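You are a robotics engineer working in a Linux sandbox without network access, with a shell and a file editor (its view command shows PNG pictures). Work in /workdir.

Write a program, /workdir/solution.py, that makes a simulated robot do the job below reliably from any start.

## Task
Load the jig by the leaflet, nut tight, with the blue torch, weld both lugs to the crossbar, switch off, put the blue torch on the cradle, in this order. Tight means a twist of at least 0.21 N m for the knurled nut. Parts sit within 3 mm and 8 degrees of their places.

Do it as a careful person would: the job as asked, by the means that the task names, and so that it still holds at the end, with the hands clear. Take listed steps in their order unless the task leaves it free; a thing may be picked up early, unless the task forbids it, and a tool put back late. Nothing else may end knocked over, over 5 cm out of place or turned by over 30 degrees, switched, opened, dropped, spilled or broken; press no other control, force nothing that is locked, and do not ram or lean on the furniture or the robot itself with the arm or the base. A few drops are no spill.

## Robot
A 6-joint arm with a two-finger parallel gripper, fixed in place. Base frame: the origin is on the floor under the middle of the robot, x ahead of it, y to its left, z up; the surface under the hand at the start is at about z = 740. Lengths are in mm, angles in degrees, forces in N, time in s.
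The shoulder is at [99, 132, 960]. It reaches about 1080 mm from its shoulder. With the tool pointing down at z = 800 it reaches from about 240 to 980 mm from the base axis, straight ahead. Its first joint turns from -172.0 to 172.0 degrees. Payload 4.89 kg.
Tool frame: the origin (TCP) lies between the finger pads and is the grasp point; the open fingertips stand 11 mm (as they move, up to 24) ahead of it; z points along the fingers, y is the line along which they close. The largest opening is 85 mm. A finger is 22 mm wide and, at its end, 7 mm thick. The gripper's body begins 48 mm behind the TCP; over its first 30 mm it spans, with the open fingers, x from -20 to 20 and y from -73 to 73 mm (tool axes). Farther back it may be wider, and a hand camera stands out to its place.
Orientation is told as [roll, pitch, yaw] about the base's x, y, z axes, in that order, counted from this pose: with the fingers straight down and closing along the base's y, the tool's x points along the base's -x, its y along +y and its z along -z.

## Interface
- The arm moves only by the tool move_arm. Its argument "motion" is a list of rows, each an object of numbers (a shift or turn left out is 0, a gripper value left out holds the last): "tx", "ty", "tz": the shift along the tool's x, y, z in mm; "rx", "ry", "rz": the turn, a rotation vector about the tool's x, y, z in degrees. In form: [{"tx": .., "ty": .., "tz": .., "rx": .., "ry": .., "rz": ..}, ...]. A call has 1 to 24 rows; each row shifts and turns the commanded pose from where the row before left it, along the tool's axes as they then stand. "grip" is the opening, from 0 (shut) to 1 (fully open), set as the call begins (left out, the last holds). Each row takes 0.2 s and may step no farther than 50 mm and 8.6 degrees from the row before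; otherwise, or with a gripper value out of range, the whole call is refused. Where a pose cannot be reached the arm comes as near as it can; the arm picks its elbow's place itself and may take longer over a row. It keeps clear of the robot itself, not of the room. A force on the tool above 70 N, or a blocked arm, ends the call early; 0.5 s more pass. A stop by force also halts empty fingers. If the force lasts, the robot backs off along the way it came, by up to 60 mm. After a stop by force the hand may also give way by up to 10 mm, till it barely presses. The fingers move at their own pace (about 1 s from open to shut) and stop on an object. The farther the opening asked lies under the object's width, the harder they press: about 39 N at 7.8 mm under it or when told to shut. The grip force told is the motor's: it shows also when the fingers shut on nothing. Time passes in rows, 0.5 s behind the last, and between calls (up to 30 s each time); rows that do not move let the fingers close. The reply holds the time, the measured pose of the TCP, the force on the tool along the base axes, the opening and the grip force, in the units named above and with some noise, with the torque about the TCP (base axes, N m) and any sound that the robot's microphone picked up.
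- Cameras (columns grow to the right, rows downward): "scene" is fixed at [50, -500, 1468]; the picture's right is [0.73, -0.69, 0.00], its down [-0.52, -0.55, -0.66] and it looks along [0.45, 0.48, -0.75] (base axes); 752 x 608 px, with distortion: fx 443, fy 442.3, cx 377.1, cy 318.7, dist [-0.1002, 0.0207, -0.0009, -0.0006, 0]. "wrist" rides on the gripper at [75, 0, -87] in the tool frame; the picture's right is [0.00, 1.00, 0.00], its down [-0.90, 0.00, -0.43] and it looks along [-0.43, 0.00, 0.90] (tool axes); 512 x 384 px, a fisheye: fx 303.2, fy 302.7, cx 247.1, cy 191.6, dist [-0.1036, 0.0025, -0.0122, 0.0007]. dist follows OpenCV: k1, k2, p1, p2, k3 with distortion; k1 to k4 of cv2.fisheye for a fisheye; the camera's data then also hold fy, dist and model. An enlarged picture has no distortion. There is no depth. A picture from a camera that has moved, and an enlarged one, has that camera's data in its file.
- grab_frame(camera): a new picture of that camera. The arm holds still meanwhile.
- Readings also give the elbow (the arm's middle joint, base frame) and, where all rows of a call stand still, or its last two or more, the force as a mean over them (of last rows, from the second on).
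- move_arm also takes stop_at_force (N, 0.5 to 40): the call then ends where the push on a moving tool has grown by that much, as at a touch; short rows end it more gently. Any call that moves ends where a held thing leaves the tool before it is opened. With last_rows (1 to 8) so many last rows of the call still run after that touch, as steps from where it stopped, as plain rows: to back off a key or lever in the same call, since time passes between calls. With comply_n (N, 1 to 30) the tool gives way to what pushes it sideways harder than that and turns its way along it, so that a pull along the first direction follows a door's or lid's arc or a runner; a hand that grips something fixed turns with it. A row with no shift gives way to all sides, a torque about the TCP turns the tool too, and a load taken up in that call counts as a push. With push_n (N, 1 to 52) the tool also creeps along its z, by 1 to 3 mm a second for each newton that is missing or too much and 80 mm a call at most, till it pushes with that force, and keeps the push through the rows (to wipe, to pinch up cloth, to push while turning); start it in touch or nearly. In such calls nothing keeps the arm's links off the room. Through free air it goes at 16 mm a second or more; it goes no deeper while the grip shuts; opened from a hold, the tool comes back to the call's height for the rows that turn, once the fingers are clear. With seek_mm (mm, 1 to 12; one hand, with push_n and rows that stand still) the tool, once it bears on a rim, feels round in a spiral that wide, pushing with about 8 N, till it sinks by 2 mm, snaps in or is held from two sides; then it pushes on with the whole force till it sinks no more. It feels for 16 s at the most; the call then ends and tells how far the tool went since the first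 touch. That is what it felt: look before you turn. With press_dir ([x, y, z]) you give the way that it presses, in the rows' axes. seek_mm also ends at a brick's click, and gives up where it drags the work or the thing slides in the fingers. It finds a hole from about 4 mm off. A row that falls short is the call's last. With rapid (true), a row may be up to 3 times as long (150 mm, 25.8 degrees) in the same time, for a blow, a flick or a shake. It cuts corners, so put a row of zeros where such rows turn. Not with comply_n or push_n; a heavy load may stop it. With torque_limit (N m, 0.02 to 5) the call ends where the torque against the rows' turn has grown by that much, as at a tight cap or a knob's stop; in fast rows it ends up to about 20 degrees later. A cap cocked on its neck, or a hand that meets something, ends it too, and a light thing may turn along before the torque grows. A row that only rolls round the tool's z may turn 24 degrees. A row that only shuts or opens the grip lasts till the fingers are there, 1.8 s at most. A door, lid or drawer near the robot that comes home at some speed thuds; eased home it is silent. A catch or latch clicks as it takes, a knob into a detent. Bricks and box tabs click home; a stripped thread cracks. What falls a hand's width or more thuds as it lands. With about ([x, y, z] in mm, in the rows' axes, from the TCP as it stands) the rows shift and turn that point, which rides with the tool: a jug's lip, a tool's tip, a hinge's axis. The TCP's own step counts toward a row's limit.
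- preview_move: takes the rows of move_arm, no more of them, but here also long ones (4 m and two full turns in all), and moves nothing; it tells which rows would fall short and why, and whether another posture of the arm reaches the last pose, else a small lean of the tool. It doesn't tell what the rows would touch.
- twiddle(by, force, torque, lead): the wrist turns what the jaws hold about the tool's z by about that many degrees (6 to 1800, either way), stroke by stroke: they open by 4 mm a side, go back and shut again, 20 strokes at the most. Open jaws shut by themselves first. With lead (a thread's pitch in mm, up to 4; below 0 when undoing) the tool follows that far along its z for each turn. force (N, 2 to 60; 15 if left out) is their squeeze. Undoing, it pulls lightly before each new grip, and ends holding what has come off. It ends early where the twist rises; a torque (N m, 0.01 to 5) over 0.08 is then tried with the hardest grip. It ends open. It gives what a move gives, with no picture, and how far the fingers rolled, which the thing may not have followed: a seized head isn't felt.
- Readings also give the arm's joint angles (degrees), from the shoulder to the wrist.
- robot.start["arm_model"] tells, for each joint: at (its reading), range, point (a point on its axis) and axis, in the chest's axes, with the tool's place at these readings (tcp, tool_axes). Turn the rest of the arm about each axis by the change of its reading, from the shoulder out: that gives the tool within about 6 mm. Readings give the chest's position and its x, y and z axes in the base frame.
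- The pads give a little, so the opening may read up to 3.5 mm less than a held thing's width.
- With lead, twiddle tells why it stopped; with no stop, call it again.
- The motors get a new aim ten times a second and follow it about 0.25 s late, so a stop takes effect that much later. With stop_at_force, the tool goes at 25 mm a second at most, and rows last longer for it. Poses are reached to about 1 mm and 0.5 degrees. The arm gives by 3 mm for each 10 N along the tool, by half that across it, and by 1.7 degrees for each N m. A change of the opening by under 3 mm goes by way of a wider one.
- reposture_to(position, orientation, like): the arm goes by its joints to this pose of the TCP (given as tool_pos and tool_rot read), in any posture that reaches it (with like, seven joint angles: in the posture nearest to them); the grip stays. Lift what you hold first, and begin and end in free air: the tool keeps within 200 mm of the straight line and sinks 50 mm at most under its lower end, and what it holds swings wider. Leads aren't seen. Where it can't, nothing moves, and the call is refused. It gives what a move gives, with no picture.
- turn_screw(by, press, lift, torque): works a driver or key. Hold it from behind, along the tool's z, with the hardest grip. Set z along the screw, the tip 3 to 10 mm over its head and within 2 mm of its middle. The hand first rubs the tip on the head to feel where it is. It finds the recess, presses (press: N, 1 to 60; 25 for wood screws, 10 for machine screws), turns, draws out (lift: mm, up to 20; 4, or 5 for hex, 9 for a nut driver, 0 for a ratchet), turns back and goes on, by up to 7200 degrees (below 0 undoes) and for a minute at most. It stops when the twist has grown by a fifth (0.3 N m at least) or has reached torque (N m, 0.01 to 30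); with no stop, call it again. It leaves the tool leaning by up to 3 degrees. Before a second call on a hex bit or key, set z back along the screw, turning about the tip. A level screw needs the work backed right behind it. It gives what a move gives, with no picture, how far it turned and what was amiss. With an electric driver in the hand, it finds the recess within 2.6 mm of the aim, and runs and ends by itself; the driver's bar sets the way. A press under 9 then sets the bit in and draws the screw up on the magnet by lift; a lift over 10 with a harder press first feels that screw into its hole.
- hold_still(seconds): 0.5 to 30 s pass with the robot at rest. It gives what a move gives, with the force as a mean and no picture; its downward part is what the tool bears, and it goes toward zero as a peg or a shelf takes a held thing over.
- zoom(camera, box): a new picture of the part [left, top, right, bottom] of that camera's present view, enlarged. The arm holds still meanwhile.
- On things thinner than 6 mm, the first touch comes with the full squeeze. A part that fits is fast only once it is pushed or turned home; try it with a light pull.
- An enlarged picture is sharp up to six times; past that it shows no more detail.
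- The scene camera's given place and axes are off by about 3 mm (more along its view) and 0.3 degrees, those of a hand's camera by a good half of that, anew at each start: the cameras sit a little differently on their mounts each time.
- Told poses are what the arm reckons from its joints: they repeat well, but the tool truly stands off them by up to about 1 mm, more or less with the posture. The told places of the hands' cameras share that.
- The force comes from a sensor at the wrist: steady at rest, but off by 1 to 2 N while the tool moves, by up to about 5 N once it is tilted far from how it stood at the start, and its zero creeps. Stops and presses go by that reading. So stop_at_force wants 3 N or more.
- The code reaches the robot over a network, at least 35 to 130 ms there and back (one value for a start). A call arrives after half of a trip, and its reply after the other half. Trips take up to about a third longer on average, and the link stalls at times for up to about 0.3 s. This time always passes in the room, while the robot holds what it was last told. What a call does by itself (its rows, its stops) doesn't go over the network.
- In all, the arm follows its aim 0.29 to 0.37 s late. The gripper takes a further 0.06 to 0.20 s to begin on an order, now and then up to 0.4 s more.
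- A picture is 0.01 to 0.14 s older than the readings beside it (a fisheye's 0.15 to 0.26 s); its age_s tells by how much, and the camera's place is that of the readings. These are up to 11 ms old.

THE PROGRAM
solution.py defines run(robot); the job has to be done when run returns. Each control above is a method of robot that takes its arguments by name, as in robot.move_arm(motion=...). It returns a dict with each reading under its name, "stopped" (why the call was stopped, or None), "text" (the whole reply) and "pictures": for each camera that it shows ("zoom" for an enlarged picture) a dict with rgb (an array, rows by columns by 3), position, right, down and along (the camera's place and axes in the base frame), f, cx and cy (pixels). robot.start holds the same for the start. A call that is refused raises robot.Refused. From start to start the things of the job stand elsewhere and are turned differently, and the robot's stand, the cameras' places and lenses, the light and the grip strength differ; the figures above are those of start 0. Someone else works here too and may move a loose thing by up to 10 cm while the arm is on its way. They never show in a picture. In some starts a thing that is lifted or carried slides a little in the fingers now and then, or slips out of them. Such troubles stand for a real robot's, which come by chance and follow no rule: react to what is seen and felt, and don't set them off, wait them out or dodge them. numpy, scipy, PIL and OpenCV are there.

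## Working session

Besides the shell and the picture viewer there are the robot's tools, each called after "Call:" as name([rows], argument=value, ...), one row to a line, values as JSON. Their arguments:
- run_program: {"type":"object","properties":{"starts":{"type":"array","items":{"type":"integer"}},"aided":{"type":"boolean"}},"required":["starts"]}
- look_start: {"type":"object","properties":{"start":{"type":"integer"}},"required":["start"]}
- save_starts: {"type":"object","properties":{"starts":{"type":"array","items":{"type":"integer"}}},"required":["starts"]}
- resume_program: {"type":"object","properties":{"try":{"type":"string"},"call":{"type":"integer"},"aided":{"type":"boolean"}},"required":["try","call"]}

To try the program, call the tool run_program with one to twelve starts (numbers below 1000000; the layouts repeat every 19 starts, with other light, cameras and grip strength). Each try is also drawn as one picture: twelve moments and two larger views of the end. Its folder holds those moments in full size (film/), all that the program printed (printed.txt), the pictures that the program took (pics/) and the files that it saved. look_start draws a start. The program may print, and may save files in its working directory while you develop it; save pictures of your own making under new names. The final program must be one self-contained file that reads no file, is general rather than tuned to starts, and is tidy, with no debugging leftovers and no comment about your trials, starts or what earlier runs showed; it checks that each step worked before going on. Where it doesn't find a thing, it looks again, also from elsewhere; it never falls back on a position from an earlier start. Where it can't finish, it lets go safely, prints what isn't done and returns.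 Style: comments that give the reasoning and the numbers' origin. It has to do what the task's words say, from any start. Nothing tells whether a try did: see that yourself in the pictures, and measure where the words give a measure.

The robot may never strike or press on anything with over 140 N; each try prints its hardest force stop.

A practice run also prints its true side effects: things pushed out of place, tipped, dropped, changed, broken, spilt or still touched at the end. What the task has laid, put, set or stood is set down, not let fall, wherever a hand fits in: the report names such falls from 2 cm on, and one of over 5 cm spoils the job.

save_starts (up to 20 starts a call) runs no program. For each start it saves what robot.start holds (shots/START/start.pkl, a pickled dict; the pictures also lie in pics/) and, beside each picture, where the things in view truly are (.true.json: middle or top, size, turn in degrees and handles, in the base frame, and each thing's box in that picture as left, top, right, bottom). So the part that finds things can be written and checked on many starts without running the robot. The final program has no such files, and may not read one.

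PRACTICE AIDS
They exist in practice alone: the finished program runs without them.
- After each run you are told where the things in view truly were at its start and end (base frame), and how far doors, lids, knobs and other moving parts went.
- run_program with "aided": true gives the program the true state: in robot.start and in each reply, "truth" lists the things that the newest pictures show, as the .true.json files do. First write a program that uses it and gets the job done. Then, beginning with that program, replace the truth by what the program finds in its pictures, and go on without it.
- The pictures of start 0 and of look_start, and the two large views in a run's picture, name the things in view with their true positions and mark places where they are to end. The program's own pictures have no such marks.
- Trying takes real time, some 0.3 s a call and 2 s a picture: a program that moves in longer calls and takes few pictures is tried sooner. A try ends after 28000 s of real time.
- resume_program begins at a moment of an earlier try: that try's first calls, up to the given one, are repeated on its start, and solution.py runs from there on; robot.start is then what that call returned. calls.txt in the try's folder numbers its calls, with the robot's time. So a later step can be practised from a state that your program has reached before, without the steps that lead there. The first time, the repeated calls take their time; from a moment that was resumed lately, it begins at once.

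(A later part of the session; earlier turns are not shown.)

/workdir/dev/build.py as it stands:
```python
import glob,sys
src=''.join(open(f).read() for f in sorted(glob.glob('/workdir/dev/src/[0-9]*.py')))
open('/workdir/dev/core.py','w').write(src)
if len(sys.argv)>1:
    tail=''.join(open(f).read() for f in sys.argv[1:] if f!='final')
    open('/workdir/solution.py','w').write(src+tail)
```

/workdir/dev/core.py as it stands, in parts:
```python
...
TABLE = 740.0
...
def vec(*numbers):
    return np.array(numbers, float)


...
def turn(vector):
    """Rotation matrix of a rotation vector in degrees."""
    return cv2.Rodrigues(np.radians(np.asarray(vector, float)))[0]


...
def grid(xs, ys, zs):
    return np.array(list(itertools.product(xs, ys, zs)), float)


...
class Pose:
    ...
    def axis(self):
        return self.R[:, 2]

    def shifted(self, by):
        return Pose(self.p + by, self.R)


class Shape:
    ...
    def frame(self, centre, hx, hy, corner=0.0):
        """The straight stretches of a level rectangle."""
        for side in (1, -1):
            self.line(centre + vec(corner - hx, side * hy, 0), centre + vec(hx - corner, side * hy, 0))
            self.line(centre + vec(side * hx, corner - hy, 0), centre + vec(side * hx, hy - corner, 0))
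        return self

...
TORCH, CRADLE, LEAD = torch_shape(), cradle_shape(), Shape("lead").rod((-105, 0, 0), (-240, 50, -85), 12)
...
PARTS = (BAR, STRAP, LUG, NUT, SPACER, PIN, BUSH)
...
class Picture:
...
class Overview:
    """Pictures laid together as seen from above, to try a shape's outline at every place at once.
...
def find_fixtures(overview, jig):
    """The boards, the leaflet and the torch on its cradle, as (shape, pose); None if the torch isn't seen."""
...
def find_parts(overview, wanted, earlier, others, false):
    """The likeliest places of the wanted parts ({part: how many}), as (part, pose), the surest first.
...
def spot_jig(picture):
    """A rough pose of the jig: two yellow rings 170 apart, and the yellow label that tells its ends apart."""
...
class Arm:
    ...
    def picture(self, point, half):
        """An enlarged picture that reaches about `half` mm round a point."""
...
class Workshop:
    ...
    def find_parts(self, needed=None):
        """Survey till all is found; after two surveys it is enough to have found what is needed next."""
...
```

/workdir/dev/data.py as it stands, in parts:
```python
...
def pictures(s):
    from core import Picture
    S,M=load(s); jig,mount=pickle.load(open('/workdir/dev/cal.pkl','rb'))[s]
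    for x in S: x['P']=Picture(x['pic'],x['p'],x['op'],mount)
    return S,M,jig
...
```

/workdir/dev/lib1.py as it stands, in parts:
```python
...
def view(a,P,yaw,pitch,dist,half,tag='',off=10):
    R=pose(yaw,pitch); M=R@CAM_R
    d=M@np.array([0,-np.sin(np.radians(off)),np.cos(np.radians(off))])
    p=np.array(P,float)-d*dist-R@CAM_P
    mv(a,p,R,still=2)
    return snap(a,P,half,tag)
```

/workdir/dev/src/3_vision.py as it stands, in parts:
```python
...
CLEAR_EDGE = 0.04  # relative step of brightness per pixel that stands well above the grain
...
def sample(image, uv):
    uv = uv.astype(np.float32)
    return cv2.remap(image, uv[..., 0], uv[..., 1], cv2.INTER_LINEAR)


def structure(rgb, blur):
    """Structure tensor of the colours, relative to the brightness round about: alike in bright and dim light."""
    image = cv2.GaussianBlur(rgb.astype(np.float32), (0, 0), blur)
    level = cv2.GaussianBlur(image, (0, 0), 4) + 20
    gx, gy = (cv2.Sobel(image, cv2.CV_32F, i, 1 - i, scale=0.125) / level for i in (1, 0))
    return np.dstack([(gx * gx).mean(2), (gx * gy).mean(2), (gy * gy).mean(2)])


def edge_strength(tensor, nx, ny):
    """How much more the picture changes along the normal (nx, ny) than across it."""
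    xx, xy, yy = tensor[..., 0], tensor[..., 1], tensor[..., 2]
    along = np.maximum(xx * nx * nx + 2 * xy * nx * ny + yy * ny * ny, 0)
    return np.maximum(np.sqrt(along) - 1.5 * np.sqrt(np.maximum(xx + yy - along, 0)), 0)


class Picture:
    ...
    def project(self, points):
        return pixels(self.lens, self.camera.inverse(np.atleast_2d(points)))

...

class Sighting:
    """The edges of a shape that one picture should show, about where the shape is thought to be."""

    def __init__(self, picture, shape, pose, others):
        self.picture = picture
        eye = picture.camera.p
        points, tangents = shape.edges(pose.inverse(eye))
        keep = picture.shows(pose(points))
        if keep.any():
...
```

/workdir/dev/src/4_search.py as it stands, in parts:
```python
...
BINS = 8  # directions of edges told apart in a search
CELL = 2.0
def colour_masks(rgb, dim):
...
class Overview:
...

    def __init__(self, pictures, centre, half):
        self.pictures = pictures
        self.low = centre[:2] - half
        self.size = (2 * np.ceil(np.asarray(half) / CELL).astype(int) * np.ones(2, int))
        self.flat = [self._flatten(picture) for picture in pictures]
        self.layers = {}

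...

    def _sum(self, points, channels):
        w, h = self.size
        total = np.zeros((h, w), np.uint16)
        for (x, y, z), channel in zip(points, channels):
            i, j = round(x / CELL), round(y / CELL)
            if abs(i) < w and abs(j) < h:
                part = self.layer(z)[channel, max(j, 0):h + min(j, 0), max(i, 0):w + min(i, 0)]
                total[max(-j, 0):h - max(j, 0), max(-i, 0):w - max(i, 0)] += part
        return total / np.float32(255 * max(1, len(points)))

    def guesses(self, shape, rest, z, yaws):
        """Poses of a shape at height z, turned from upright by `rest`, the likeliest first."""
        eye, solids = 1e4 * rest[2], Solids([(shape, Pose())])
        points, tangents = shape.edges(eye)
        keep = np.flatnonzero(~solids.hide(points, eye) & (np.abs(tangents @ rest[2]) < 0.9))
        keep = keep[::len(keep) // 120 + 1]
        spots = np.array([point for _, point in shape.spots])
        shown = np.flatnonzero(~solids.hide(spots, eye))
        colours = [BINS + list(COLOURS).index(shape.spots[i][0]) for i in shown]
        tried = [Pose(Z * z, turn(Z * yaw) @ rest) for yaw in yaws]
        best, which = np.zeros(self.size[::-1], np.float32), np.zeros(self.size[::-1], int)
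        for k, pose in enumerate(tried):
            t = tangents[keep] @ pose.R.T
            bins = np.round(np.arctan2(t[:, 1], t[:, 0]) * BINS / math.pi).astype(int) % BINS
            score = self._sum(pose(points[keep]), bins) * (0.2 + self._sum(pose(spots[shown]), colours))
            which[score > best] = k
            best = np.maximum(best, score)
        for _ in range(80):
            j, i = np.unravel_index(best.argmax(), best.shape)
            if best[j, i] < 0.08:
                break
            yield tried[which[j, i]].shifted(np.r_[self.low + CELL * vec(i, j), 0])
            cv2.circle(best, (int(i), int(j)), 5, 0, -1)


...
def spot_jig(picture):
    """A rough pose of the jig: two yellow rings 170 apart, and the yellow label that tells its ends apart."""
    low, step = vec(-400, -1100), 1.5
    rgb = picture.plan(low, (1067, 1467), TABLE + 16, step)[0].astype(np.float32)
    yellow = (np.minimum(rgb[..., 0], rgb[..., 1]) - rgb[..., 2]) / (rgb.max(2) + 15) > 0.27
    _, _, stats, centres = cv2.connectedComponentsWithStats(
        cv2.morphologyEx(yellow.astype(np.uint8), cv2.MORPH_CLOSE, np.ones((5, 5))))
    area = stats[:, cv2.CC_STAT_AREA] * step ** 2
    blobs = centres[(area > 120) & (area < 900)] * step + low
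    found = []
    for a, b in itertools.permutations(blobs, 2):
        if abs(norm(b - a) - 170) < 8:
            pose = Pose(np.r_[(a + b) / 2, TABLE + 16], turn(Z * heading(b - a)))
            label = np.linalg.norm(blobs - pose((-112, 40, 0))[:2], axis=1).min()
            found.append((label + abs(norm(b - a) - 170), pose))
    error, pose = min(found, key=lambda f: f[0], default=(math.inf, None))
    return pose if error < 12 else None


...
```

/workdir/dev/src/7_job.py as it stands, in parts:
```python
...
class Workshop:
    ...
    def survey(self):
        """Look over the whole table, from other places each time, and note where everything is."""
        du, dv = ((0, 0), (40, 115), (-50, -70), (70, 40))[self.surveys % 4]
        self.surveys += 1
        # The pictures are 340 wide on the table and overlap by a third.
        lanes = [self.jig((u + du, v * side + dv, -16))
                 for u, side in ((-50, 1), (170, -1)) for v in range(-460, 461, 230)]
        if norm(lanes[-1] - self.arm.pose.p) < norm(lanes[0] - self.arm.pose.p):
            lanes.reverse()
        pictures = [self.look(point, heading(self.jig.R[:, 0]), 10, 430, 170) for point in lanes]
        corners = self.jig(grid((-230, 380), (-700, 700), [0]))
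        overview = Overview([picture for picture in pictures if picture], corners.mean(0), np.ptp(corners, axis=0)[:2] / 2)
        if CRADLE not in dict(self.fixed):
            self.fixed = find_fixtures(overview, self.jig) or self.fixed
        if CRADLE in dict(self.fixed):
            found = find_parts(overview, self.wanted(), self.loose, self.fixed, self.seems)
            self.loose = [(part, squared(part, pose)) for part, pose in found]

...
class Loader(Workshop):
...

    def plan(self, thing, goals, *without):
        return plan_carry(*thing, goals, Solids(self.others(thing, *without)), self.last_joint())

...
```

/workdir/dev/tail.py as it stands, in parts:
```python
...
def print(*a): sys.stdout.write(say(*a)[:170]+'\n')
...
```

View /tmp/a.png

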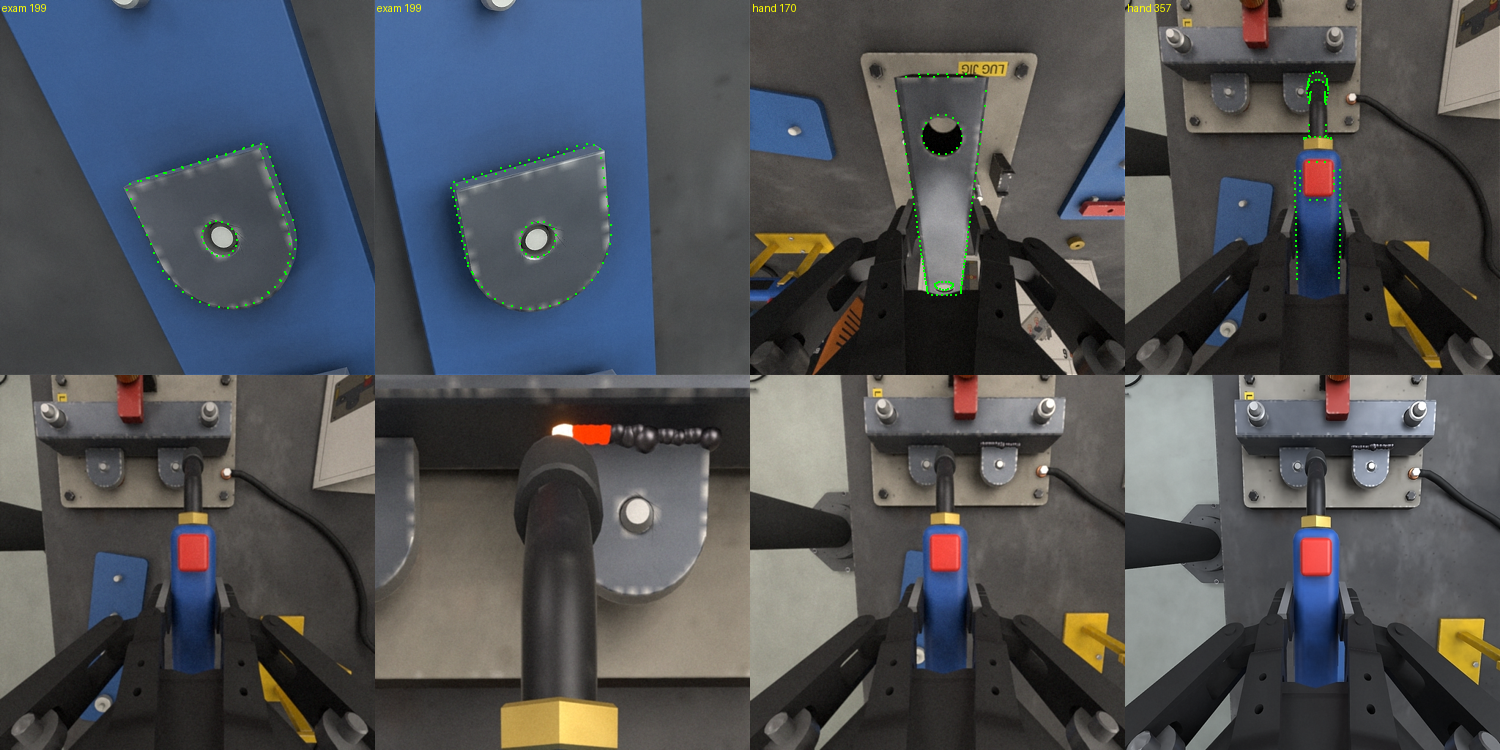

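Call:
run_program(starts=[38,40,41,42,43,45,47,52,53,54,55,56], aided=true)

```text
start 38: the program ran to its end; ended at 920 s after 425 calls; force stops 0; side effects: none; picture: runs/011_start38/film.png
truly, at the start (base frame, mm): crossbar middle [681.0, 319.0, 760.0], turned -96.0 degrees; locating pin middle [692.0, 512.0, 789.0], turned 51.0 degrees; pivot bush middle [769.0, 440.0, 750.0], turned -87.0 degrees; copper spacer middle [703.0, -261.0, 750.0], turned 4.0 degrees; lug plate middle [573.0, -177.0, 763.0], turned -73.0 degrees; locating pin middle [549.0, 151.0, 793.0], turned -27.0 degrees; pivot bush middle [481.0, 366.0, 765.0], turned -177.0 degrees; copper spacer middle [771.0, 154.0, 750.0], turned 118.0 degrees; lug plate middle [596.0, -254.0, 763.0], turned -73.0 degrees; clamp strap middle [694.0, 428.0, 764.0], turned -90.0 degrees; knurled nut middle [714.0, 568.0, 754.0], turned -81.0 degrees; blue torch middle [810.0, -134.0, 807.0], turned -90.0 degrees; cradle top [810.0, -160.0, 819.0], turned -90.0 degrees; blue pin board middle [614.0, 464.0, 754.0], turned -90.0 degrees
truly, at the end (base frame, mm): crossbar middle [600.0, 171.0, 782.0], turned -90.0 degrees; locating pin middle [685.0, 170.0, 779.0], turned 18.0 degrees; pivot bush middle [685.0, 170.0, 787.0], turned -12.0 degrees; copper spacer middle [645.0, 127.0, 766.0], turned 34.0 degrees; lug plate middle [555.0, 126.0, 780.0], turned -91.0 degrees; locating pin middle [515.0, 170.0, 779.0], turned -57.0 degrees; pivot bush middle [515.0, 171.0, 787.0], turned 153.0 degrees; copper spacer middle [555.0, 127.0, 766.0], turned 27.0 degrees; lug plate middle [645.0, 126.0, 780.0], turned -90.0 degrees; clamp strap middle [601.0, 209.0, 807.0], turned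 90.0 degrees; knurled nut middle [600.0, 208.0, 820.0], turned 170.0 degrees; blue torch middle [809.0, -134.0, 807.0], turned -90.0 degrees; cradle top [810.0, -160.0, 819.0], turned -90.0 degrees; red torch button middle [809.0, -115.0, 856.0], slid to -0.0 (shut 0.0, open 4.0); blue lug board middle [566.0, -155.0, 752.0], turned -73.0 degrees
truly, parts that move: red torch button slides from 0 (shut) to 4 (open) mm: -0 at the start, -0 to 4 on the way, -0 at the end
[39 t81] Once more: the pin slipped out of the fingers
[425 t920] The job is done.

start 40: the program ran to its end; ended at 847 s after 370 calls; force stops 0; side effects: none; picture: runs/011_start40/film.png
truly, at the start (base frame, mm): crossbar middle [690.0, -401.0, 760.0], turned -126.0 degrees; locating pin middle [719.0, -100.0, 789.0], turned -58.0 degrees; pivot bush middle [910.0, -307.0, 765.0], turned -44.0 degrees; copper spacer middle [288.0, -673.0, 762.0], turned 164.0 degrees; lug plate middle [195.0, -700.0, 763.0], turned -155.0 degrees; locating pin middle [621.0, -201.0, 789.0], turned -8.0 degrees; pivot bush middle [685.0, -582.0, 765.0], turned -172.0 degrees; copper spacer middle [552.0, -710.0, 750.0], turned 153.0 degrees; lug plate middle [122.0, -733.0, 763.0], turned -155.0 degrees; clamp strap middle [778.0, -318.0, 764.0], turned -135.0 degrees; knurled nut middle [851.0, -190.0, 751.0], turned 76.0 degrees; blue torch middle [443.0, -844.0, 807.0], turned -135.0 degrees; cradle top [425.0, -863.0, 819.0], turned -135.0 degrees; blue lug board middle [216.0, -690.0, 752.0], turned -155.0 degrees
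truly, at the end (base frame, mm): crossbar middle [510.0, -480.0, 782.0], turned -135.0 degrees; locating pin middle [570.0, -540.0, 779.0], turned -88.0 degrees; pivot bush middle [570.0, -540.0, 787.0], turned -44.0 degrees; lug plate middle [447.0, -480.0, 780.0], turned -135.0 degrees; locating pin middle [449.0, -420.0, 779.0], turned -68.0 degrees; pivot bush middle [449.0, -421.0, 787.0], turned -171.0 degrees; lug plate middle [510.0, -543.0, 780.0], turned -135.0 degrees; clamp strap middle [536.0, -453.0, 807.0], turned -135.0 degrees; knurled nut middle [536.0, -454.0, 820.0], turned 100.0 degrees; blue torch middle [444.0, -844.0, 807.0], turned -135.0 degrees; cradle top [425.0, -863.0, 819.0], turned -135.0 degrees; red torch button middle [457.0, -830.0, 856.0], slid to -0.0 (shut 0.0, open 4.0); blue lug board middle [216.0, -690.0, 752.0], turned -155.0 degrees; leaflet middle [814.0, -723.0, 873.0], turned -122.0 degrees
truly, parts that move: red torch button slides from 0 (shut) to 4 (open) mm: -0 at the start, -0 to 4 on the way, -0 at the end
[370 t846] The job is done.

start 41: the program ran to its end; ended at 940 s after 375 calls; force stops 0; side effects: none; picture: runs/011_start41/film.png
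truly, at the start (base frame, mm): crossbar middle [544.0, -173.0, 760.0], turned -137.0 degrees; locating pin middle [695.0, -320.0, 777.0], turned 91.0 degrees; pivot bush middle [631.0, 20.0, 750.0], turned -136.0 degrees; copper spacer middle [143.0, -477.0, 756.0], turned 18.0 degrees; lug plate middle [226.0, -503.0, 763.0], turned -160.0 degrees; locating pin middle [508.0, -328.0, 793.0], turned -16.0 degrees; pivot bush middle [849.0, -83.0, 765.0], turned -36.0 degrees; copper spacer middle [324.0, -304.0, 750.0], turned -164.0 degrees; lug plate middle [151.0, -531.0, 763.0], turned -160.0 degrees; clamp strap middle [736.0, -202.0, 764.0], turned -138.0 degrees; knurled nut middle [827.0, -224.0, 748.0], turned -122.0 degrees; blue torch middle [408.0, -667.0, 807.0], turned -135.0 degrees; cradle top [389.0, -686.0, 819.0], turned -135.0 degrees; blue pin board middle [708.0, -120.0, 754.0], turned -138.0 degrees; leaflet middle [795.0, -562.0, 873.0], turned -122.0 degrees
truly, at the end (base frame, mm): crossbar middle [475.0, -305.0, 782.0], turned -135.0 degrees; locating pin middle [534.0, -365.0, 779.0], turned 77.0 degrees; pivot bush middle [414.0, -245.0, 787.0], turned -83.0 degrees; copper spacer middle [475.0, -366.0, 766.0], turned -48.0 degrees; lug plate middle [411.0, -303.0, 780.0], turned -135.0 degrees; locating pin middle [414.0, -244.0, 779.0], turned -77.0 degrees; pivot bush middle [534.0, -365.0, 787.0], turned -22.0 degrees; copper spacer middle [412.0, -303.0, 766.0], turned 16.0 degrees; lug plate middle [475.0, -367.0, 780.0], turned -135.0 degrees; clamp strap middle [501.0, -278.0, 807.0], turned -135.0 degrees; knurled nut middle [501.0, -277.0, 820.0], turned -109.0 degrees; blue torch middle [408.0, -667.0, 807.0], turned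 -135.0 degrees; cradle top [389.0, -686.0, 819.0], turned -135.0 degrees; red torch button middle [422.0, -653.0, 856.0], slid to -0.0 (shut 0.0, open 4.0); blue lug board middle [248.0, -495.0, 752.0], turned -160.0 degrees
truly, parts that move: red torch button slides from 0 (shut) to 4 (open) mm: -0 at the start, -0 to 4 on the way, -0 at the end
[375 t940] The job is done.

start 42: the program did not end by itself; ended at 45 s after 28 calls; force stops 0; side effects: none; picture: runs/011_start42/film.png
truly, at the start (base frame, mm): crossbar middle [677.0, -301.0, 760.0], turned -130.0 degrees; locating pin middle [815.0, -332.0, 777.0], turned -43.0 degrees; pivot bush middle [864.0, -217.0, 777.0], turned 137.0 degrees; copper spacer middle [236.0, -503.0, 750.0], turned -91.0 degrees; lug plate middle [267.0, -588.0, 763.0], turned -134.0 degrees; locating pin middle [517.0, -364.0, 793.0], turned -148.0 degrees; pivot bush middle [822.0, -141.0, 777.0], turned 171.0 degrees; copper spacer middle [469.0, -549.0, 750.0], turned -144.0 degrees; lug plate middle [212.0, -646.0, 763.0], turned -134.0 degrees; clamp strap middle [787.0, -251.0, 764.0], turned -135.0 degrees; knurled nut middle [960.0, -158.0, 748.0], turned 164.0 degrees; blue torch middle [478.0, -738.0, 807.0], turned -135.0 degrees; cradle top [460.0, -757.0, 819.0], turned -135.0 degrees; blue pin board middle [756.0, -170.0, 754.0], turned -135.0 degrees
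truly, at the end (base frame, mm): crossbar middle [677.0, -301.0, 760.0], turned -130.0 degrees; locating pin middle [815.0, -332.0, 777.0], turned -43.0 degrees; pivot bush middle [864.0, -217.0, 777.0], turned 137.0 degrees; copper spacer middle [236.0, -503.0, 750.0], turned -91.0 degrees; lug plate middle [267.0, -588.0, 763.0], turned -134.0 degrees; locating pin middle [517.0, -364.0, 793.0], turned -148.0 degrees; pivot bush middle [822.0, -141.0, 777.0], turned 171.0 degrees; copper spacer middle [469.0, -549.0, 750.0], turned -144.0 degrees; lug plate middle [212.0, -646.0, 763.0], turned -134.0 degrees; clamp strap middle [787.0, -251.0, 764.0], turned -135.0 degrees; knurled nut middle [960.0, -158.0, 748.0], turned 164.0 degrees; blue torch middle [478.0, -738.0, 807.0], turned -135.0 degrees; cradle top [460.0, -757.0, 819.0], turned -135.0 degrees; red torch button middle [492.0, -724.0, 856.0], slid to -0.0 (shut 0.0, open 4.0); blue torch lead middle [335.0, -936.0, 764.0]; blue lug board middle [283.0, -571.0, 752.0], turned -134.0 degrees
truly, parts that move: red torch button slides from 0 (shut) to 4 (open) mm: -0 at the start, -0 to -0 on the way, -0 at the end

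start 43: the program ran to its end; ended at 920 s after 396 calls; force stops 0; side effects: none; picture: runs/011_start43/film.png
truly, at the start (base frame, mm): crossbar middle [748.0, 207.0, 760.0], turned -90.0 degrees; locating pin middle [781.0, 100.0, 793.0], turned -34.0 degrees; pivot bush middle [589.0, 183.0, 765.0], turned 15.0 degrees; copper spacer middle [711.0, -344.0, 750.0], turned -123.0 degrees; lug plate middle [605.0, -228.0, 763.0], turned -96.0 degrees; locating pin middle [686.0, 601.0, 751.0], turned 160.0 degrees; pivot bush middle [712.0, 309.0, 765.0], turned -99.0 degrees; copper spacer middle [719.0, -251.0, 750.0], turned 136.0 degrees; lug plate middle [597.0, -307.0, 763.0], turned -96.0 degrees; clamp strap middle [797.0, 369.0, 764.0], turned -98.0 degrees; knurled nut middle [890.0, 327.0, 748.0], turned -105.0 degrees; blue torch middle [910.0, -234.0, 807.0], turned -90.0 degrees; cradle top [910.0, -260.0, 819.0], turned -90.0 degrees; blue pin board middle [722.0, 414.0, 754.0], turned -98.0 degrees
truly, at the end (base frame, mm): crossbar middle [700.0, 71.0, 782.0], turned -90.0 degrees; locating pin middle [615.0, 70.0, 779.0], turned -64.0 degrees; pivot bush middle [615.0, 70.0, 787.0], turned -46.0 degrees; copper spacer middle [745.0, 27.0, 766.0], turned -93.0 degrees; lug plate middle [655.0, 26.0, 780.0], turned -90.0 degrees; locating pin middle [785.0, 70.0, 779.0], turned 150.0 degrees; pivot bush middle [785.0, 70.0, 787.0], turned -130.0 degrees; copper spacer middle [655.0, 27.0, 766.0], turned 76.0 degrees; lug plate middle [745.0, 26.0, 780.0], turned -90.0 degrees; clamp strap middle [701.0, 107.0, 807.0], turned -90.0 degrees; knurled nut middle [700.0, 108.0, 820.0], turned -32.0 degrees; blue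 torch middle [911.0, -234.0, 807.0], turned -90.0 degrees; cradle top [910.0, -260.0, 819.0], turned -90.0 degrees; red torch button middle [911.0, -214.0, 856.0], slid to -0.0 (shut 0.0, open 4.0); blue lug board middle [608.0, -205.0, 752.0], turned -96.0 degrees
truly, parts that move: red torch button slides from 0 (shut) to 4 (open) mm: -0 at the start, -0 to 4 on the way, -0 at the end
[396 t920] The job is done.

start 45: the program did not end by itself; ended at 42 s after 28 calls; force stops 0; side effects: none; picture: runs/011_start45/film.png
truly, at the start (base frame, mm): crossbar middle [130.0, 589.0, 760.0], turned 135.0 degrees; locating pin middle [127.0, 905.0, 777.0], turned -124.0 degrees; pivot bush middle [122.0, 460.0, 765.0], turned -92.0 degrees; copper spacer middle [543.0, 383.0, 750.0], turned -136.0 degrees; lug plate middle [507.0, 319.0, 763.0], turned -71.0 degrees; locating pin middle [86.0, 694.0, 789.0], turned -109.0 degrees; pivot bush middle [19.0, 552.0, 765.0], turned -175.0 degrees; copper spacer middle [412.0, 612.0, 750.0], turned 102.0 degrees; lug plate middle [533.0, 243.0, 763.0], turned -71.0 degrees; clamp strap middle [153.0, 773.0, 764.0], turned -58.0 degrees; knurled nut middle [141.0, 850.0, 760.0], turned 23.0 degrees; blue torch middle [632.0, 443.0, 807.0], turned -45.0 degrees; cradle top [651.0, 424.0, 819.0], turned -45.0 degrees; red torch button middle [618.0, 457.0, 856.0], slid to -0.0 (shut 0.0, open 4.0); blue lug board middle [500.0, 341.0, 752.0], turned -71.0 degrees; blue torch lead middle [830.0, 299.0, 764.0]
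truly, at the end (base frame, mm): crossbar middle [130.0, 589.0, 760.0], turned 135.0 degrees; locating pin middle [127.0, 905.0, 777.0], turned -124.0 degrees; pivot bush middle [122.0, 460.0, 765.0], turned -92.0 degrees; copper spacer middle [543.0, 383.0, 750.0], turned -136.0 degrees; lug plate middle [507.0, 319.0, 763.0], turned -71.0 degrees; locating pin middle [86.0, 694.0, 789.0], turned -109.0 degrees; pivot bush middle [19.0, 552.0, 765.0], turned -175.0 degrees; copper spacer middle [412.0, 612.0, 750.0], turned 102.0 degrees; lug plate middle [533.0, 243.0, 763.0], turned -71.0 degrees; clamp strap middle [153.0, 773.0, 764.0], turned -58.0 degrees; knurled nut middle [141.0, 850.0, 760.0], turned 23.0 degrees; blue torch middle [632.0, 443.0, 807.0], turned -45.0 degrees; cradle top [651.0, 424.0, 819.0], turned -45.0 degrees; red torch button middle [618.0, 457.0, 856.0], slid to -0.0 (shut 0.0, open 4.0); blue torch lead middle [830.0, 299.0, 764.0]; blue lug board middle [500.0, 341.0, 752.0], turned -71.0 degrees
truly, parts that move: red torch button slides from 0 (shut) to 4 (open) mm: -0 at the start, -0 to -0 on the way, -0 at the end

start 47: the program did not end by itself; ended at 42 s after 28 calls; force stops 0; side effects: none; picture: runs/011_start47/film.png
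truly, at the start (base frame, mm): crossbar middle [657.0, -333.0, 760.0], turned -140.0 degrees; locating pin middle [479.0, -409.0, 793.0], turned -78.0 degrees; pivot bush middle [799.0, -462.0, 765.0], turned -159.0 degrees; copper spacer middle [168.0, -731.0, 750.0], turned -80.0 degrees; lug plate middle [298.0, -760.0, 763.0], turned -154.0 degrees; locating pin middle [948.0, -236.0, 777.0], turned -145.0 degrees; pivot bush middle [851.0, -308.0, 750.0], turned -139.0 degrees; copper spacer middle [523.0, -655.0, 750.0], turned 90.0 degrees; lug plate middle [226.0, -795.0, 763.0], turned -154.0 degrees; clamp strap middle [774.0, -285.0, 764.0], turned -136.0 degrees; knurled nut middle [844.0, -411.0, 748.0], turned 61.0 degrees; blue torch middle [478.0, -809.0, 807.0], turned -135.0 degrees; cradle top [460.0, -827.0, 819.0], turned -135.0 degrees
truly, at the end (base frame, mm): crossbar middle [657.0, -333.0, 760.0], turned -140.0 degrees; locating pin middle [479.0, -409.0, 793.0], turned -78.0 degrees; pivot bush middle [799.0, -462.0, 765.0], turned -159.0 degrees; copper spacer middle [168.0, -731.0, 750.0], turned -80.0 degrees; lug plate middle [298.0, -760.0, 763.0], turned -154.0 degrees; locating pin middle [948.0, -236.0, 777.0], turned -145.0 degrees; pivot bush middle [851.0, -308.0, 750.0], turned -139.0 degrees; copper spacer middle [523.0, -655.0, 750.0], turned 90.0 degrees; lug plate middle [226.0, -795.0, 763.0], turned -154.0 degrees; clamp strap middle [774.0, -285.0, 764.0], turned -136.0 degrees; knurled nut middle [844.0, -411.0, 748.0], turned 61.0 degrees; blue torch middle [478.0, -809.0, 807.0], turned -135.0 degrees; cradle top [460.0, -827.0, 819.0], turned -135.0 degrees; red torch button middle [492.0, -795.0, 856.0],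 slid to -0.0 (shut 0.0, open 4.0); blue lug board middle [319.0, -750.0, 752.0], turned -154.0 degrees; blue torch lead middle [335.0, -1007.0, 764.0]
truly, parts that move: red torch button slides from 0 (shut) to 4 (open) mm: -0 at the start, -0 to -0 on the way, -0 at the end

start 52: the program ran to its end; ended at 958 s after 398 calls; force stops 0; side effects: none; picture: runs/011_start52/film.png
truly, at the start (base frame, mm): crossbar middle [635.0, -190.0, 760.0], turned -133.0 degrees; locating pin middle [645.0, 2.0, 777.0], turned 45.0 degrees; pivot bush middle [858.0, -11.0, 765.0], turned -36.0 degrees; copper spacer middle [286.0, -648.0, 750.0], turned 170.0 degrees; lug plate middle [252.0, -502.0, 763.0], turned -151.0 degrees; locating pin middle [732.0, -391.0, 751.0], turned 40.0 degrees; pivot bush middle [775.0, -281.0, 765.0], turned -89.0 degrees; copper spacer middle [422.0, -340.0, 750.0], turned 86.0 degrees; lug plate middle [182.0, -541.0, 763.0], turned -151.0 degrees; clamp strap middle [796.0, -166.0, 764.0], turned -135.0 degrees; knurled nut middle [871.0, -165.0, 751.0], turned -66.0 degrees; blue torch middle [479.0, -667.0, 807.0], turned -135.0 degrees; cradle top [460.0, -686.0, 819.0], turned -135.0 degrees; blue lug board middle [272.0, -491.0, 752.0], turned -151.0 degrees
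truly, at the end (base frame, mm): crossbar middle [546.0, -303.0, 782.0], turned -135.0 degrees; locating pin middle [485.0, -243.0, 779.0], turned -30.0 degrees; pivot bush middle [605.0, -363.0, 787.0], turned -81.0 degrees; copper spacer middle [546.0, -366.0, 766.0], turned -146.0 degrees; lug plate middle [482.0, -303.0, 780.0], turned -135.0 degrees; locating pin middle [605.0, -364.0, 779.0], turned 76.0 degrees; pivot bush middle [485.0, -243.0, 787.0], turned -164.0 degrees; copper spacer middle [483.0, -303.0, 766.0], turned -80.0 degrees; lug plate middle [546.0, -367.0, 780.0], turned -135.0 degrees; clamp strap middle [572.0, -277.0, 807.0], turned 45.0 degrees; knurled nut middle [571.0, -277.0, 820.0], turned -101.0 degrees; blue torch middle [478.0, -668.0, 807.0], turned -135.0 degrees; cradle top [460.0, -686.0, 819.0], turned -135.0 degrees; red torch button middle [492.0, -654.0, 856.0], slid to -0.0 (shut 0.0, open 4.0); blue lug board middle [272.0, -491.0, 752.0], turned -151.0 degrees
truly, parts that move: red torch button slides from 0 (shut) to 4 (open) mm: -0 at the start, -0 to 4 on the way, -0 at the end
[398 t958] The job is done.

start 53: the program ran to its end; ended at 834 s after 375 calls; force stops 0; side effects: none; picture: runs/011_start53/film.png
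truly, at the start (base frame, mm): crossbar middle [714.0, 186.0, 760.0], turned -85.0 degrees; locating pin middle [807.0, 364.0, 777.0], turned 123.0 degrees; pivot bush middle [484.0, 420.0, 765.0], turned -15.0 degrees; copper spacer middle [571.0, -460.0, 750.0], turned -106.0 degrees; lug plate middle [687.0, -394.0, 763.0], turned -91.0 degrees; locating pin middle [665.0, 44.0, 793.0], turned -29.0 degrees; pivot bush middle [649.0, 233.0, 749.0], turned -173.0 degrees; copper spacer middle [704.0, -130.0, 750.0], turned 35.0 degrees; lug plate middle [685.0, -474.0, 763.0], turned -91.0 degrees; clamp strap middle [700.0, 326.0, 764.0], turned -88.0 degrees; knurled nut middle [668.0, 465.0, 754.0], turned 176.0 degrees; blue torch middle [860.0, -284.0, 807.0], turned -90.0 degrees; cradle top [860.0, -310.0, 819.0], turned -90.0 degrees; blue pin board middle [619.0, 358.0, 754.0], turned -88.0 degrees
truly, at the end (base frame, mm): crossbar middle [650.0, 21.0, 782.0], turned -90.0 degrees; locating pin middle [735.0, 20.0, 779.0], turned 109.0 degrees; pivot bush middle [735.0, 20.0, 787.0], turned -60.0 degrees; copper spacer middle [695.0, -23.0, 766.0], turned -75.0 degrees; lug plate middle [605.0, -24.0, 780.0], turned -90.0 degrees; locating pin middle [565.0, 20.0, 779.0], turned -13.0 degrees; pivot bush middle [565.0, 20.0, 787.0], turned -59.0 degrees; copper spacer middle [605.0, -23.0, 766.0], turned -54.0 degrees; lug plate middle [695.0, -24.0, 780.0], turned -90.0 degrees; clamp strap middle [650.0, 57.0, 807.0], turned -90.0 degrees; knurled nut middle [650.0, 58.0, 820.0], turned -148.0 degrees; blue torch middle [860.0, -284.0, 807.0], turned -90.0 degrees; cradle top [860.0, -310.0, 819.0], turned -90.0 degrees; red torch button middle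 [860.0, -264.0, 856.0], slid to -0.0 (shut 0.0, open 4.0); blue lug board middle [687.0, -371.0, 752.0], turned -91.0 degrees
truly, parts that move: red torch button slides from 0 (shut) to 4 (open) mm: -0 at the start, -0 to 4 on the way, -0 at the end
[375 t834] The job is done.

start 54: the program ran to its end; ended at 823 s after 372 calls; force stops 0; side effects: none; picture: runs/011_start54/film.png
truly, at the start (base frame, mm): crossbar middle [523.0, -244.0, 760.0], turned -136.0 degrees; locating pin middle [777.0, -175.0, 777.0], turned 64.0 degrees; pivot bush middle [530.0, -351.0, 765.0], turned 173.0 degrees; copper spacer middle [132.0, -374.0, 750.0], turned 159.0 degrees; lug plate middle [184.0, -615.0, 763.0], turned -130.0 degrees; locating pin middle [383.0, -298.0, 793.0], turned 155.0 degrees; pivot bush middle [561.0, -66.0, 777.0], turned 112.0 degrees; copper spacer middle [204.0, -359.0, 750.0], turned 144.0 degrees; lug plate middle [132.0, -676.0, 763.0], turned -130.0 degrees; clamp strap middle [604.0, -182.0, 764.0], turned -143.0 degrees; knurled nut middle [651.0, -80.0, 760.0], turned 45.0 degrees; blue torch middle [302.0, -703.0, 807.0], turned -135.0 degrees; cradle top [283.0, -721.0, 819.0], turned -135.0 degrees; red torch button middle [315.0, -689.0, 856.0], slid to -0.0 (shut 0.0, open 4.0); blue lug board middle [199.0, -597.0, 752.0], turned -130.0 degrees
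truly, at the end (base frame, mm): crossbar middle [368.0, -340.0, 782.0], turned -135.0 degrees; locating pin middle [427.0, -400.0, 779.0], turned 63.0 degrees; pivot bush middle [308.0, -279.0, 787.0], turned 115.0 degrees; copper spacer middle [369.0, -402.0, 766.0], turned -155.0 degrees; lug plate middle [305.0, -338.0, 780.0], turned -135.0 degrees; locating pin middle [307.0, -279.0, 779.0], turned 125.0 degrees; pivot bush middle [428.0, -400.0, 787.0], turned 112.0 degrees; copper spacer middle [305.0, -338.0, 766.0], turned 39.0 degrees; lug plate middle [369.0, -402.0, 780.0], turned -135.0 degrees; clamp strap middle [394.0, -313.0, 807.0], turned -135.0 degrees; knurled nut middle [395.0, -313.0, 820.0], turned 74.0 degrees; blue torch middle [303.0, -702.0, 807.0], turned -135.0 degrees; cradle top [283.0, -721.0, 819.0], turned -135.0 degrees; red torch button middle [316.0, -688.0, 856.0], slid to -0.0 (shut 0.0, open 4.0); blue lug board middle [199.0, -597.0, 752.0], turned -130.0 degrees
truly, parts that move: red torch button slides from 0 (shut) to 4 (open) mm: -0 at the start, -0 to 3.3 on the way, -0 at the end
[372 t823] The job is done.

start 55: the program ran to its end; ended at 1048 s after 435 calls; force stops 0; side effects: none; picture: runs/011_start55/film.png
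truly, at the start (base frame, mm): crossbar middle [525.0, -350.0, 760.0], turned -137.0 degrees; locating pin middle [361.0, -463.0, 793.0], turned 98.0 degrees; pivot bush middle [616.0, -371.0, 765.0], turned 50.0 degrees; copper spacer middle [448.0, -832.0, 750.0], turned 62.0 degrees; lug plate middle [187.0, -710.0, 763.0], turned -142.0 degrees; locating pin middle [613.0, -506.0, 777.0], turned 157.0 degrees; pivot bush middle [795.0, -223.0, 765.0], turned -33.0 degrees; copper spacer middle [74.0, -783.0, 750.0], turned -137.0 degrees; lug plate middle [124.0, -759.0, 763.0], turned -142.0 degrees; clamp strap middle [689.0, -343.0, 764.0], turned -135.0 degrees; knurled nut middle [829.0, -276.0, 748.0], turned -69.0 degrees; blue torch middle [372.0, -844.0, 807.0], turned -135.0 degrees; cradle top [354.0, -863.0, 819.0], turned -135.0 degrees; blue pin board middle [658.0, -262.0, 754.0], turned -135.0 degrees
truly, at the end (base frame, mm): crossbar middle [438.0, -480.0, 782.0], turned -135.0 degrees; locating pin middle [378.0, -420.0, 779.0], turned 68.0 degrees; pivot bush middle [378.0, -420.0, 787.0], turned -42.0 degrees; lug plate middle [375.0, -480.0, 780.0], turned -135.0 degrees; locating pin middle [498.0, -541.0, 779.0], turned 157.0 degrees; pivot bush middle [498.0, -541.0, 787.0], turned -63.0 degrees; lug plate middle [439.0, -543.0, 780.0], turned -136.0 degrees; clamp strap middle [465.0, -454.0, 807.0], turned 45.0 degrees; knurled nut middle [465.0, -454.0, 820.0], turned -156.0 degrees; blue torch middle [372.0, -845.0, 807.0], turned -135.0 degrees; cradle top [354.0, -863.0, 819.0], turned -135.0 degrees; red torch button middle [386.0, -831.0, 856.0], slid to -0.0 (shut 0.0, open 4.0); blue lug board middle [205.0, -696.0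, 752.0], turned -142.0 degrees
truly, parts that move: red torch button slides from 0 (shut) to 4 (open) mm: -0 at the start, -0 to 4 on the way, -0 at the end
[255 t520] Once more: the strap slipped out of the fingers
[308 t624] Once more: the nut has been moved
[435 t1048] The job is done.

start 56: the program ran to its end; ended at 850 s after 373 calls; force stops 0; side effects: none; picture: runs/011_start56/film.png
truly, at the start (base frame, mm): crossbar middle [623.0, -282.0, 760.0], turned -133.0 degrees; locating pin middle [649.0, 16.0, 777.0], turned 76.0 degrees; pivot bush middle [641.0, -452.0, 765.0], turned -110.0 degrees; copper spacer middle [356.0, -590.0, 750.0], turned -126.0 degrees; lug plate middle [153.0, -580.0, 763.0], turned -142.0 degrees; locating pin middle [861.0, -102.0, 777.0], turned 41.0 degrees; pivot bush middle [806.0, -301.0, 765.0], turned -177.0 degrees; copper spacer middle [262.0, -594.0, 750.0], turned -144.0 degrees; lug plate middle [89.0, -629.0, 763.0], turned -142.0 degrees; clamp strap middle [711.0, -208.0, 764.0], turned -139.0 degrees; knurled nut middle [691.0, -153.0, 760.0], turned 8.0 degrees; blue torch middle [408.0, -738.0, 807.0], turned -135.0 degrees; cradle top [389.0, -757.0, 819.0], turned -135.0 degrees; red torch button middle [421.0, -724.0, 856.0], slid to -0.0 (shut 0.0, open 4.0); blue lug board middle [171.0, -566.0, 752.0], turned -142.0 degrees
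truly, at the end (base frame, mm): crossbar middle [473.0, -373.0, 782.0], turned -135.0 degrees; locating pin middle [414.0, -314.0, 779.0], turned -14.0 degrees; pivot bush middle [413.0, -314.0, 787.0], turned -111.0 degrees; copper spacer middle [412.0, -374.0, 766.0], turned 129.0 degrees; lug plate middle [411.0, -374.0, 780.0], turned -135.0 degrees; locating pin middle [534.0, -435.0, 779.0], turned -19.0 degrees; pivot bush middle [534.0, -434.0, 787.0], turned -178.0 degrees; copper spacer middle [475.0, -437.0, 766.0], turned -128.0 degrees; lug plate middle [475.0, -438.0, 780.0], turned -135.0 degrees; clamp strap middle [500.0, -348.0, 807.0], turned -135.0 degrees; knurled nut middle [501.0, -348.0, 820.0], turned 52.0 degrees; blue torch middle [408.0, -739.0, 807.0], turned -135.0 degrees; cradle top [389.0, -757.0, 819.0], turned -135.0 degrees; red torch button middle [422.0, -725.0, 856.0], slid to -0.0 (shut 0.0, open 4.0); blue lug board middle [171.0, -566.0, 752.0], turned -142.0 degrees
truly, parts that move: red torch button slides from 0 (shut) to 4 (open) mm: -0 at the start, -0 to 4 on the way, -0 at the end
[373 t850] The job is done.
```

```bash
cd /workdir; dmesg 2>/dev/null | grep -i -E "killed process|oom-kill" | tail -3 | cut -c1-220; free -m | head -2; cat runs/011_start42/printed.txt | tail -3; cat > /tmp/mem.py <<'E'
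import sys; sys.path.insert(0,'/workdir/dev')
import resource,time
def rss(t): print(t,resource.getrusage(0).ru_maxrss//1024,'cpu %.1f'%time.process_time(),end=' | ')
from core import *; from data import *
rss('import')
S,M,jig=pictures(23); pics=[x['P'] for x in S[4:14]]; rss('load')
print(spot_jig(Picture(M['start']['pictures']['scene'])).p); rss('spot')
c=jig([[-230,-700,0],[380,700,0],[-230,700,0],[380,-700,0]]); ov=Overview(pics,c.mean(0),(c.max(0)-c.min(0))[:2]/2); rss('ov')
fx=find_fixtures(ov,jig); rss('fix')
got=find_parts(ov,{p:p.count for p in PARTS},[],fx,lambda p,q:False); rss('parts'); print(len(ov.layers),len(got))
E
OMP_NUM_THREADS=1 python3 /tmp/mem.py; grep -h cpu runs/011*/log.txt | tr '\n' ' '
```

```text
               total        used        free      shared  buff/cache   available
Mem:            3984         349        3605          13         253        3635
import 79 cpu 0.3 | load 182 cpu 0.9 | [ 542.64181818 -389.99181818  756.        ]
spot 386 cpu 1.4 | ov 510 cpu 4.6 | fix 658 cpu 18.9 | parts 672 cpu 28.8 | 28 11
[425 t920] cpu 69 [370 t846] cpu 58 [375 t940] cpu 66 [396 t920] cpu 99 [398 t958] cpu 118 [375 t834] cpu 56 [372 t823] cpu 61 [435 t1048] cpu 81 [373 t850] cpu 59 
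```

```bash
cd /workdir; python3 - <<'E'
p='dev/src/3_vision.py'; s=open(p).read()
i=s.index('    def plan(self'); j=s.index('class Sighting')
s=s[:i]+'''    def plan(self, corner, size, step):
        """The xy plane of the pose `corner` as seen from above, and which of it is in view."""
        # The mapping is smooth, so every eighth point is enough.
        x, y = np.meshgrid(*(step * (np.arange(0, n, 8) + 3.5) for n in size))
        uv = self.project(corner(np.c_[x.ravel(), y.ravel(), np.zeros(x.size)])).reshape(*x.shape, 2)
        uv = cv2.resize(uv.astype(np.float32), None, fx=8, fy=8)[:size[1], :size[0]]
        return sample(self.rgb, uv), ((uv > 4) & (uv < np.float32(self.rgb.shape[1::-1]) - 4)).all(2)


'''+s[j:]
open(p,'w').write(s)
p='dev/src/4_search.py'; s=open(p).read()
i=s.index('    def __init__(self, pictures, centre, half)'); j=s.index('    def _sum(')
s=s[:i]+'''    def __init__(self, pictures, centre, half, R=np.eye(3)):
        """It covers `half` round the centre, along the axes R."""
        self.pictures = pictures
        self.size = 2 * np.ceil(np.ones(2) * half / CELL).astype(int)
        self.frame = Pose(np.r_[centre[:2], 0], R) @ Pose(np.r_[-self.size * CELL / 2, 0])
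        self.flat = [self._flatten(picture) for picture in pictures]
        self.layers = {}

    def _flatten(self, picture):
        """One picture on the table's plane: a map for each edge direction and colour, and its weight."""
        camera = self.frame.inverse @ picture.camera
        eye, n = camera.p, 2 * min(400, int(self.size.max() * CELL / 2) + 60)
        middle = eye[:2] + camera.axis[:2] * (TABLE - eye[2]) / camera.axis[2]
        low = middle - n / 2
        rgb, inside = picture.plan(self.frame @ Pose(np.r_[low, TABLE]), (n, n), 1.0)
        x, y = np.meshgrid(*(np.arange(n, dtype=np.float32) + np.float32(low[i] - eye[i]) for i in (0, 1)))
        steep = 1 / (1 + (x * x + y * y) / np.float32(eye[2] - TABLE) ** 2)
        weight = cv2.erode(inside.astype(np.uint8), np.ones((5, 5))) * steep ** 3

        def shrunk(values):
            return cv2.resize(255 * values * weight, (n // 2, n // 2), interpolation=cv2.INTER_AREA).astype(np.uint8)

        tensor, maps = structure(rgb, 1.0), []
        for a in np.arange(BINS) * math.pi / BINS:
            strength = edge_strength(tensor, np.float32(-math.sin(a)), np.float32(math.cos(a)))
            maps.append(shrunk(cv2.dilate(strength / (strength + CLEAR_EDGE), np.ones((2, 2)))))
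        maps += [shrunk(mask.astype(np.float32)) for mask in colour_masks(rgb, picture.dim).values()]
        return eye, low + 0.5, maps + [shrunk(1)]

    def layer(self, z, channel):
        z = 4 * round(z / 4)
        if (z, channel) not in self.layers:
            total = np.zeros(self.size[::-1], np.float32)
            for eye, low, maps in self.flat:
                scale = (eye[2] - TABLE) / max(eye[2] - z, 1)
                warp = np.c_[scale * np.eye(2), (eye[:2] * (1 - scale) - low) / CELL]
                total += cv2.warpAffine(maps[channel], warp, tuple(map(int, self.size)),
                                        flags=cv2.INTER_LINEAR | cv2.WARP_INVERSE_MAP)
            self.layers[z, channel] = (total + 3 if channel == -1 else
                                       (255 * total / self.layer(z, -1)).astype(np.uint8))
        return self.layers[z, channel]

'''+s[j:]
s=s.replace("self.layer(z)[channel, max(j, 0)","self.layer(z, channel)[max(j, 0)")
s=s.replace("tried = [Pose(Z * z, turn(Z * yaw) @ rest) for yaw in yaws]","tried = [Pose(Z * z, self.frame.R.T @ turn(Z * yaw) @ rest) for yaw in yaws]")
s=s.replace("yield tried[which[j, i]].shifted(np.r_[self.low + CELL * vec(i, j), 0])","yield self.frame @ tried[which[j, i]].shifted(CELL * vec(i, j, 0))")
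s=s.replace("rgb = picture.plan(low, (1067, 1467), TABLE + 16, step)[0].astype(np.float32)","rgb = picture.plan(Pose(np.r_[low, TABLE + 16]), (1067, 1467), step)[0].astype(np.float32)")
open(p,'w').write(s)
p='dev/src/7_job.py'; s=open(p).read()
i=s.index("        corners = self.jig(grid((-230, 380)"); j=s.index("        if CRADLE not in dict")
s=s[:i]+"        overview = Overview([picture for picture in pictures if picture], self.jig((75, 0, 0)), (305, 700), self.jig.R)\n"+s[j:]
open(p,'w').write(s)
import re
for p in ('/tmp/mem.py','/tmp/t9.py'):
    s=open(p).read(); s=re.sub(r"c=jig\(\[\[-230.*?\[:2\]/2\)","ov=Overview(pics,jig((75,0,0)),(305,700),jig.R)",s); open(p,'w').write(s)
E
python3 dev/build.py dev/tail.py; export OMP_NUM_THREADS=1; python3 /tmp/mem.py; (python3 /tmp/t9.py 19 20 21 22 23 24 25 26 27 28 > /tmp/o1 2>&1 &  python3 /tmp/t9.py 29 30 31 32 33 34 35 36 37 > /tmp/o2 2>&1; wait); cat /tmp/o1 /tmp/o2 | sed 's/\[[^]]*\]//g'
```

```text
import 79 cpu 0.3 | load 182 cpu 0.9 | [ 542.64437135 -390.09612573  756.        ]
spot 220 cpu 1.1 | ov 261 cpu 2.4 | fix 279 cpu 7.4 | parts 288 cpu 14.2 | 297 11
start 19 nut 0.89  48/49 . bus 0.73  89/90 . . | 13 1
start 20 . pin 0.77  0/0 . . | 14 1
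start 21 nut 0.88  22/27 . . spa 0.69  0/0 | 13 1
start 22 . bus 0.73  89/90 . pin 0.71  0/0 . spa 0.96  32/33 | 13 1
start 23 . . pin 0.67  0/0 . | 13 1
start 24 pin 0.75  99/99 . . . . | 13 1
start 25 pin 0.76  0/0 . . . | 13 1
start 26 pin 0.76  0/0 . bus 0.83  0/0 . | 14 1
start 27 . . pin 0.85  0/0 . | 13 1
start 28 pin 0.61  0/0 bus 0.68  89/90 . . . | 13 1
start 29 . . . . | 13 1
start 30 . . . . | 13 1
start 31 pin 0.69  0/0 . . . | 13 1
start 32 pin 0.69  0/0 . . . spa 0.94  30/30 | 13 1
start 33 . nut 0.86  19/24 pin 0.79  0/0 pin 0.75  98/99 . | 13 1
start 34 nut 0.88  51/51 . pin 0.68  0/0 bus 0.84  89/90 . | 12 1
start 35 pin 0.62  0/0 nut 0.62  0/0 bus 0.88  0/0 . | 13 1
start 36 . . pin 0.75  0/0 . | 13 1
start 37 pin 0.66  0/0 . bus 0.77  0/0 . | 13 1
```

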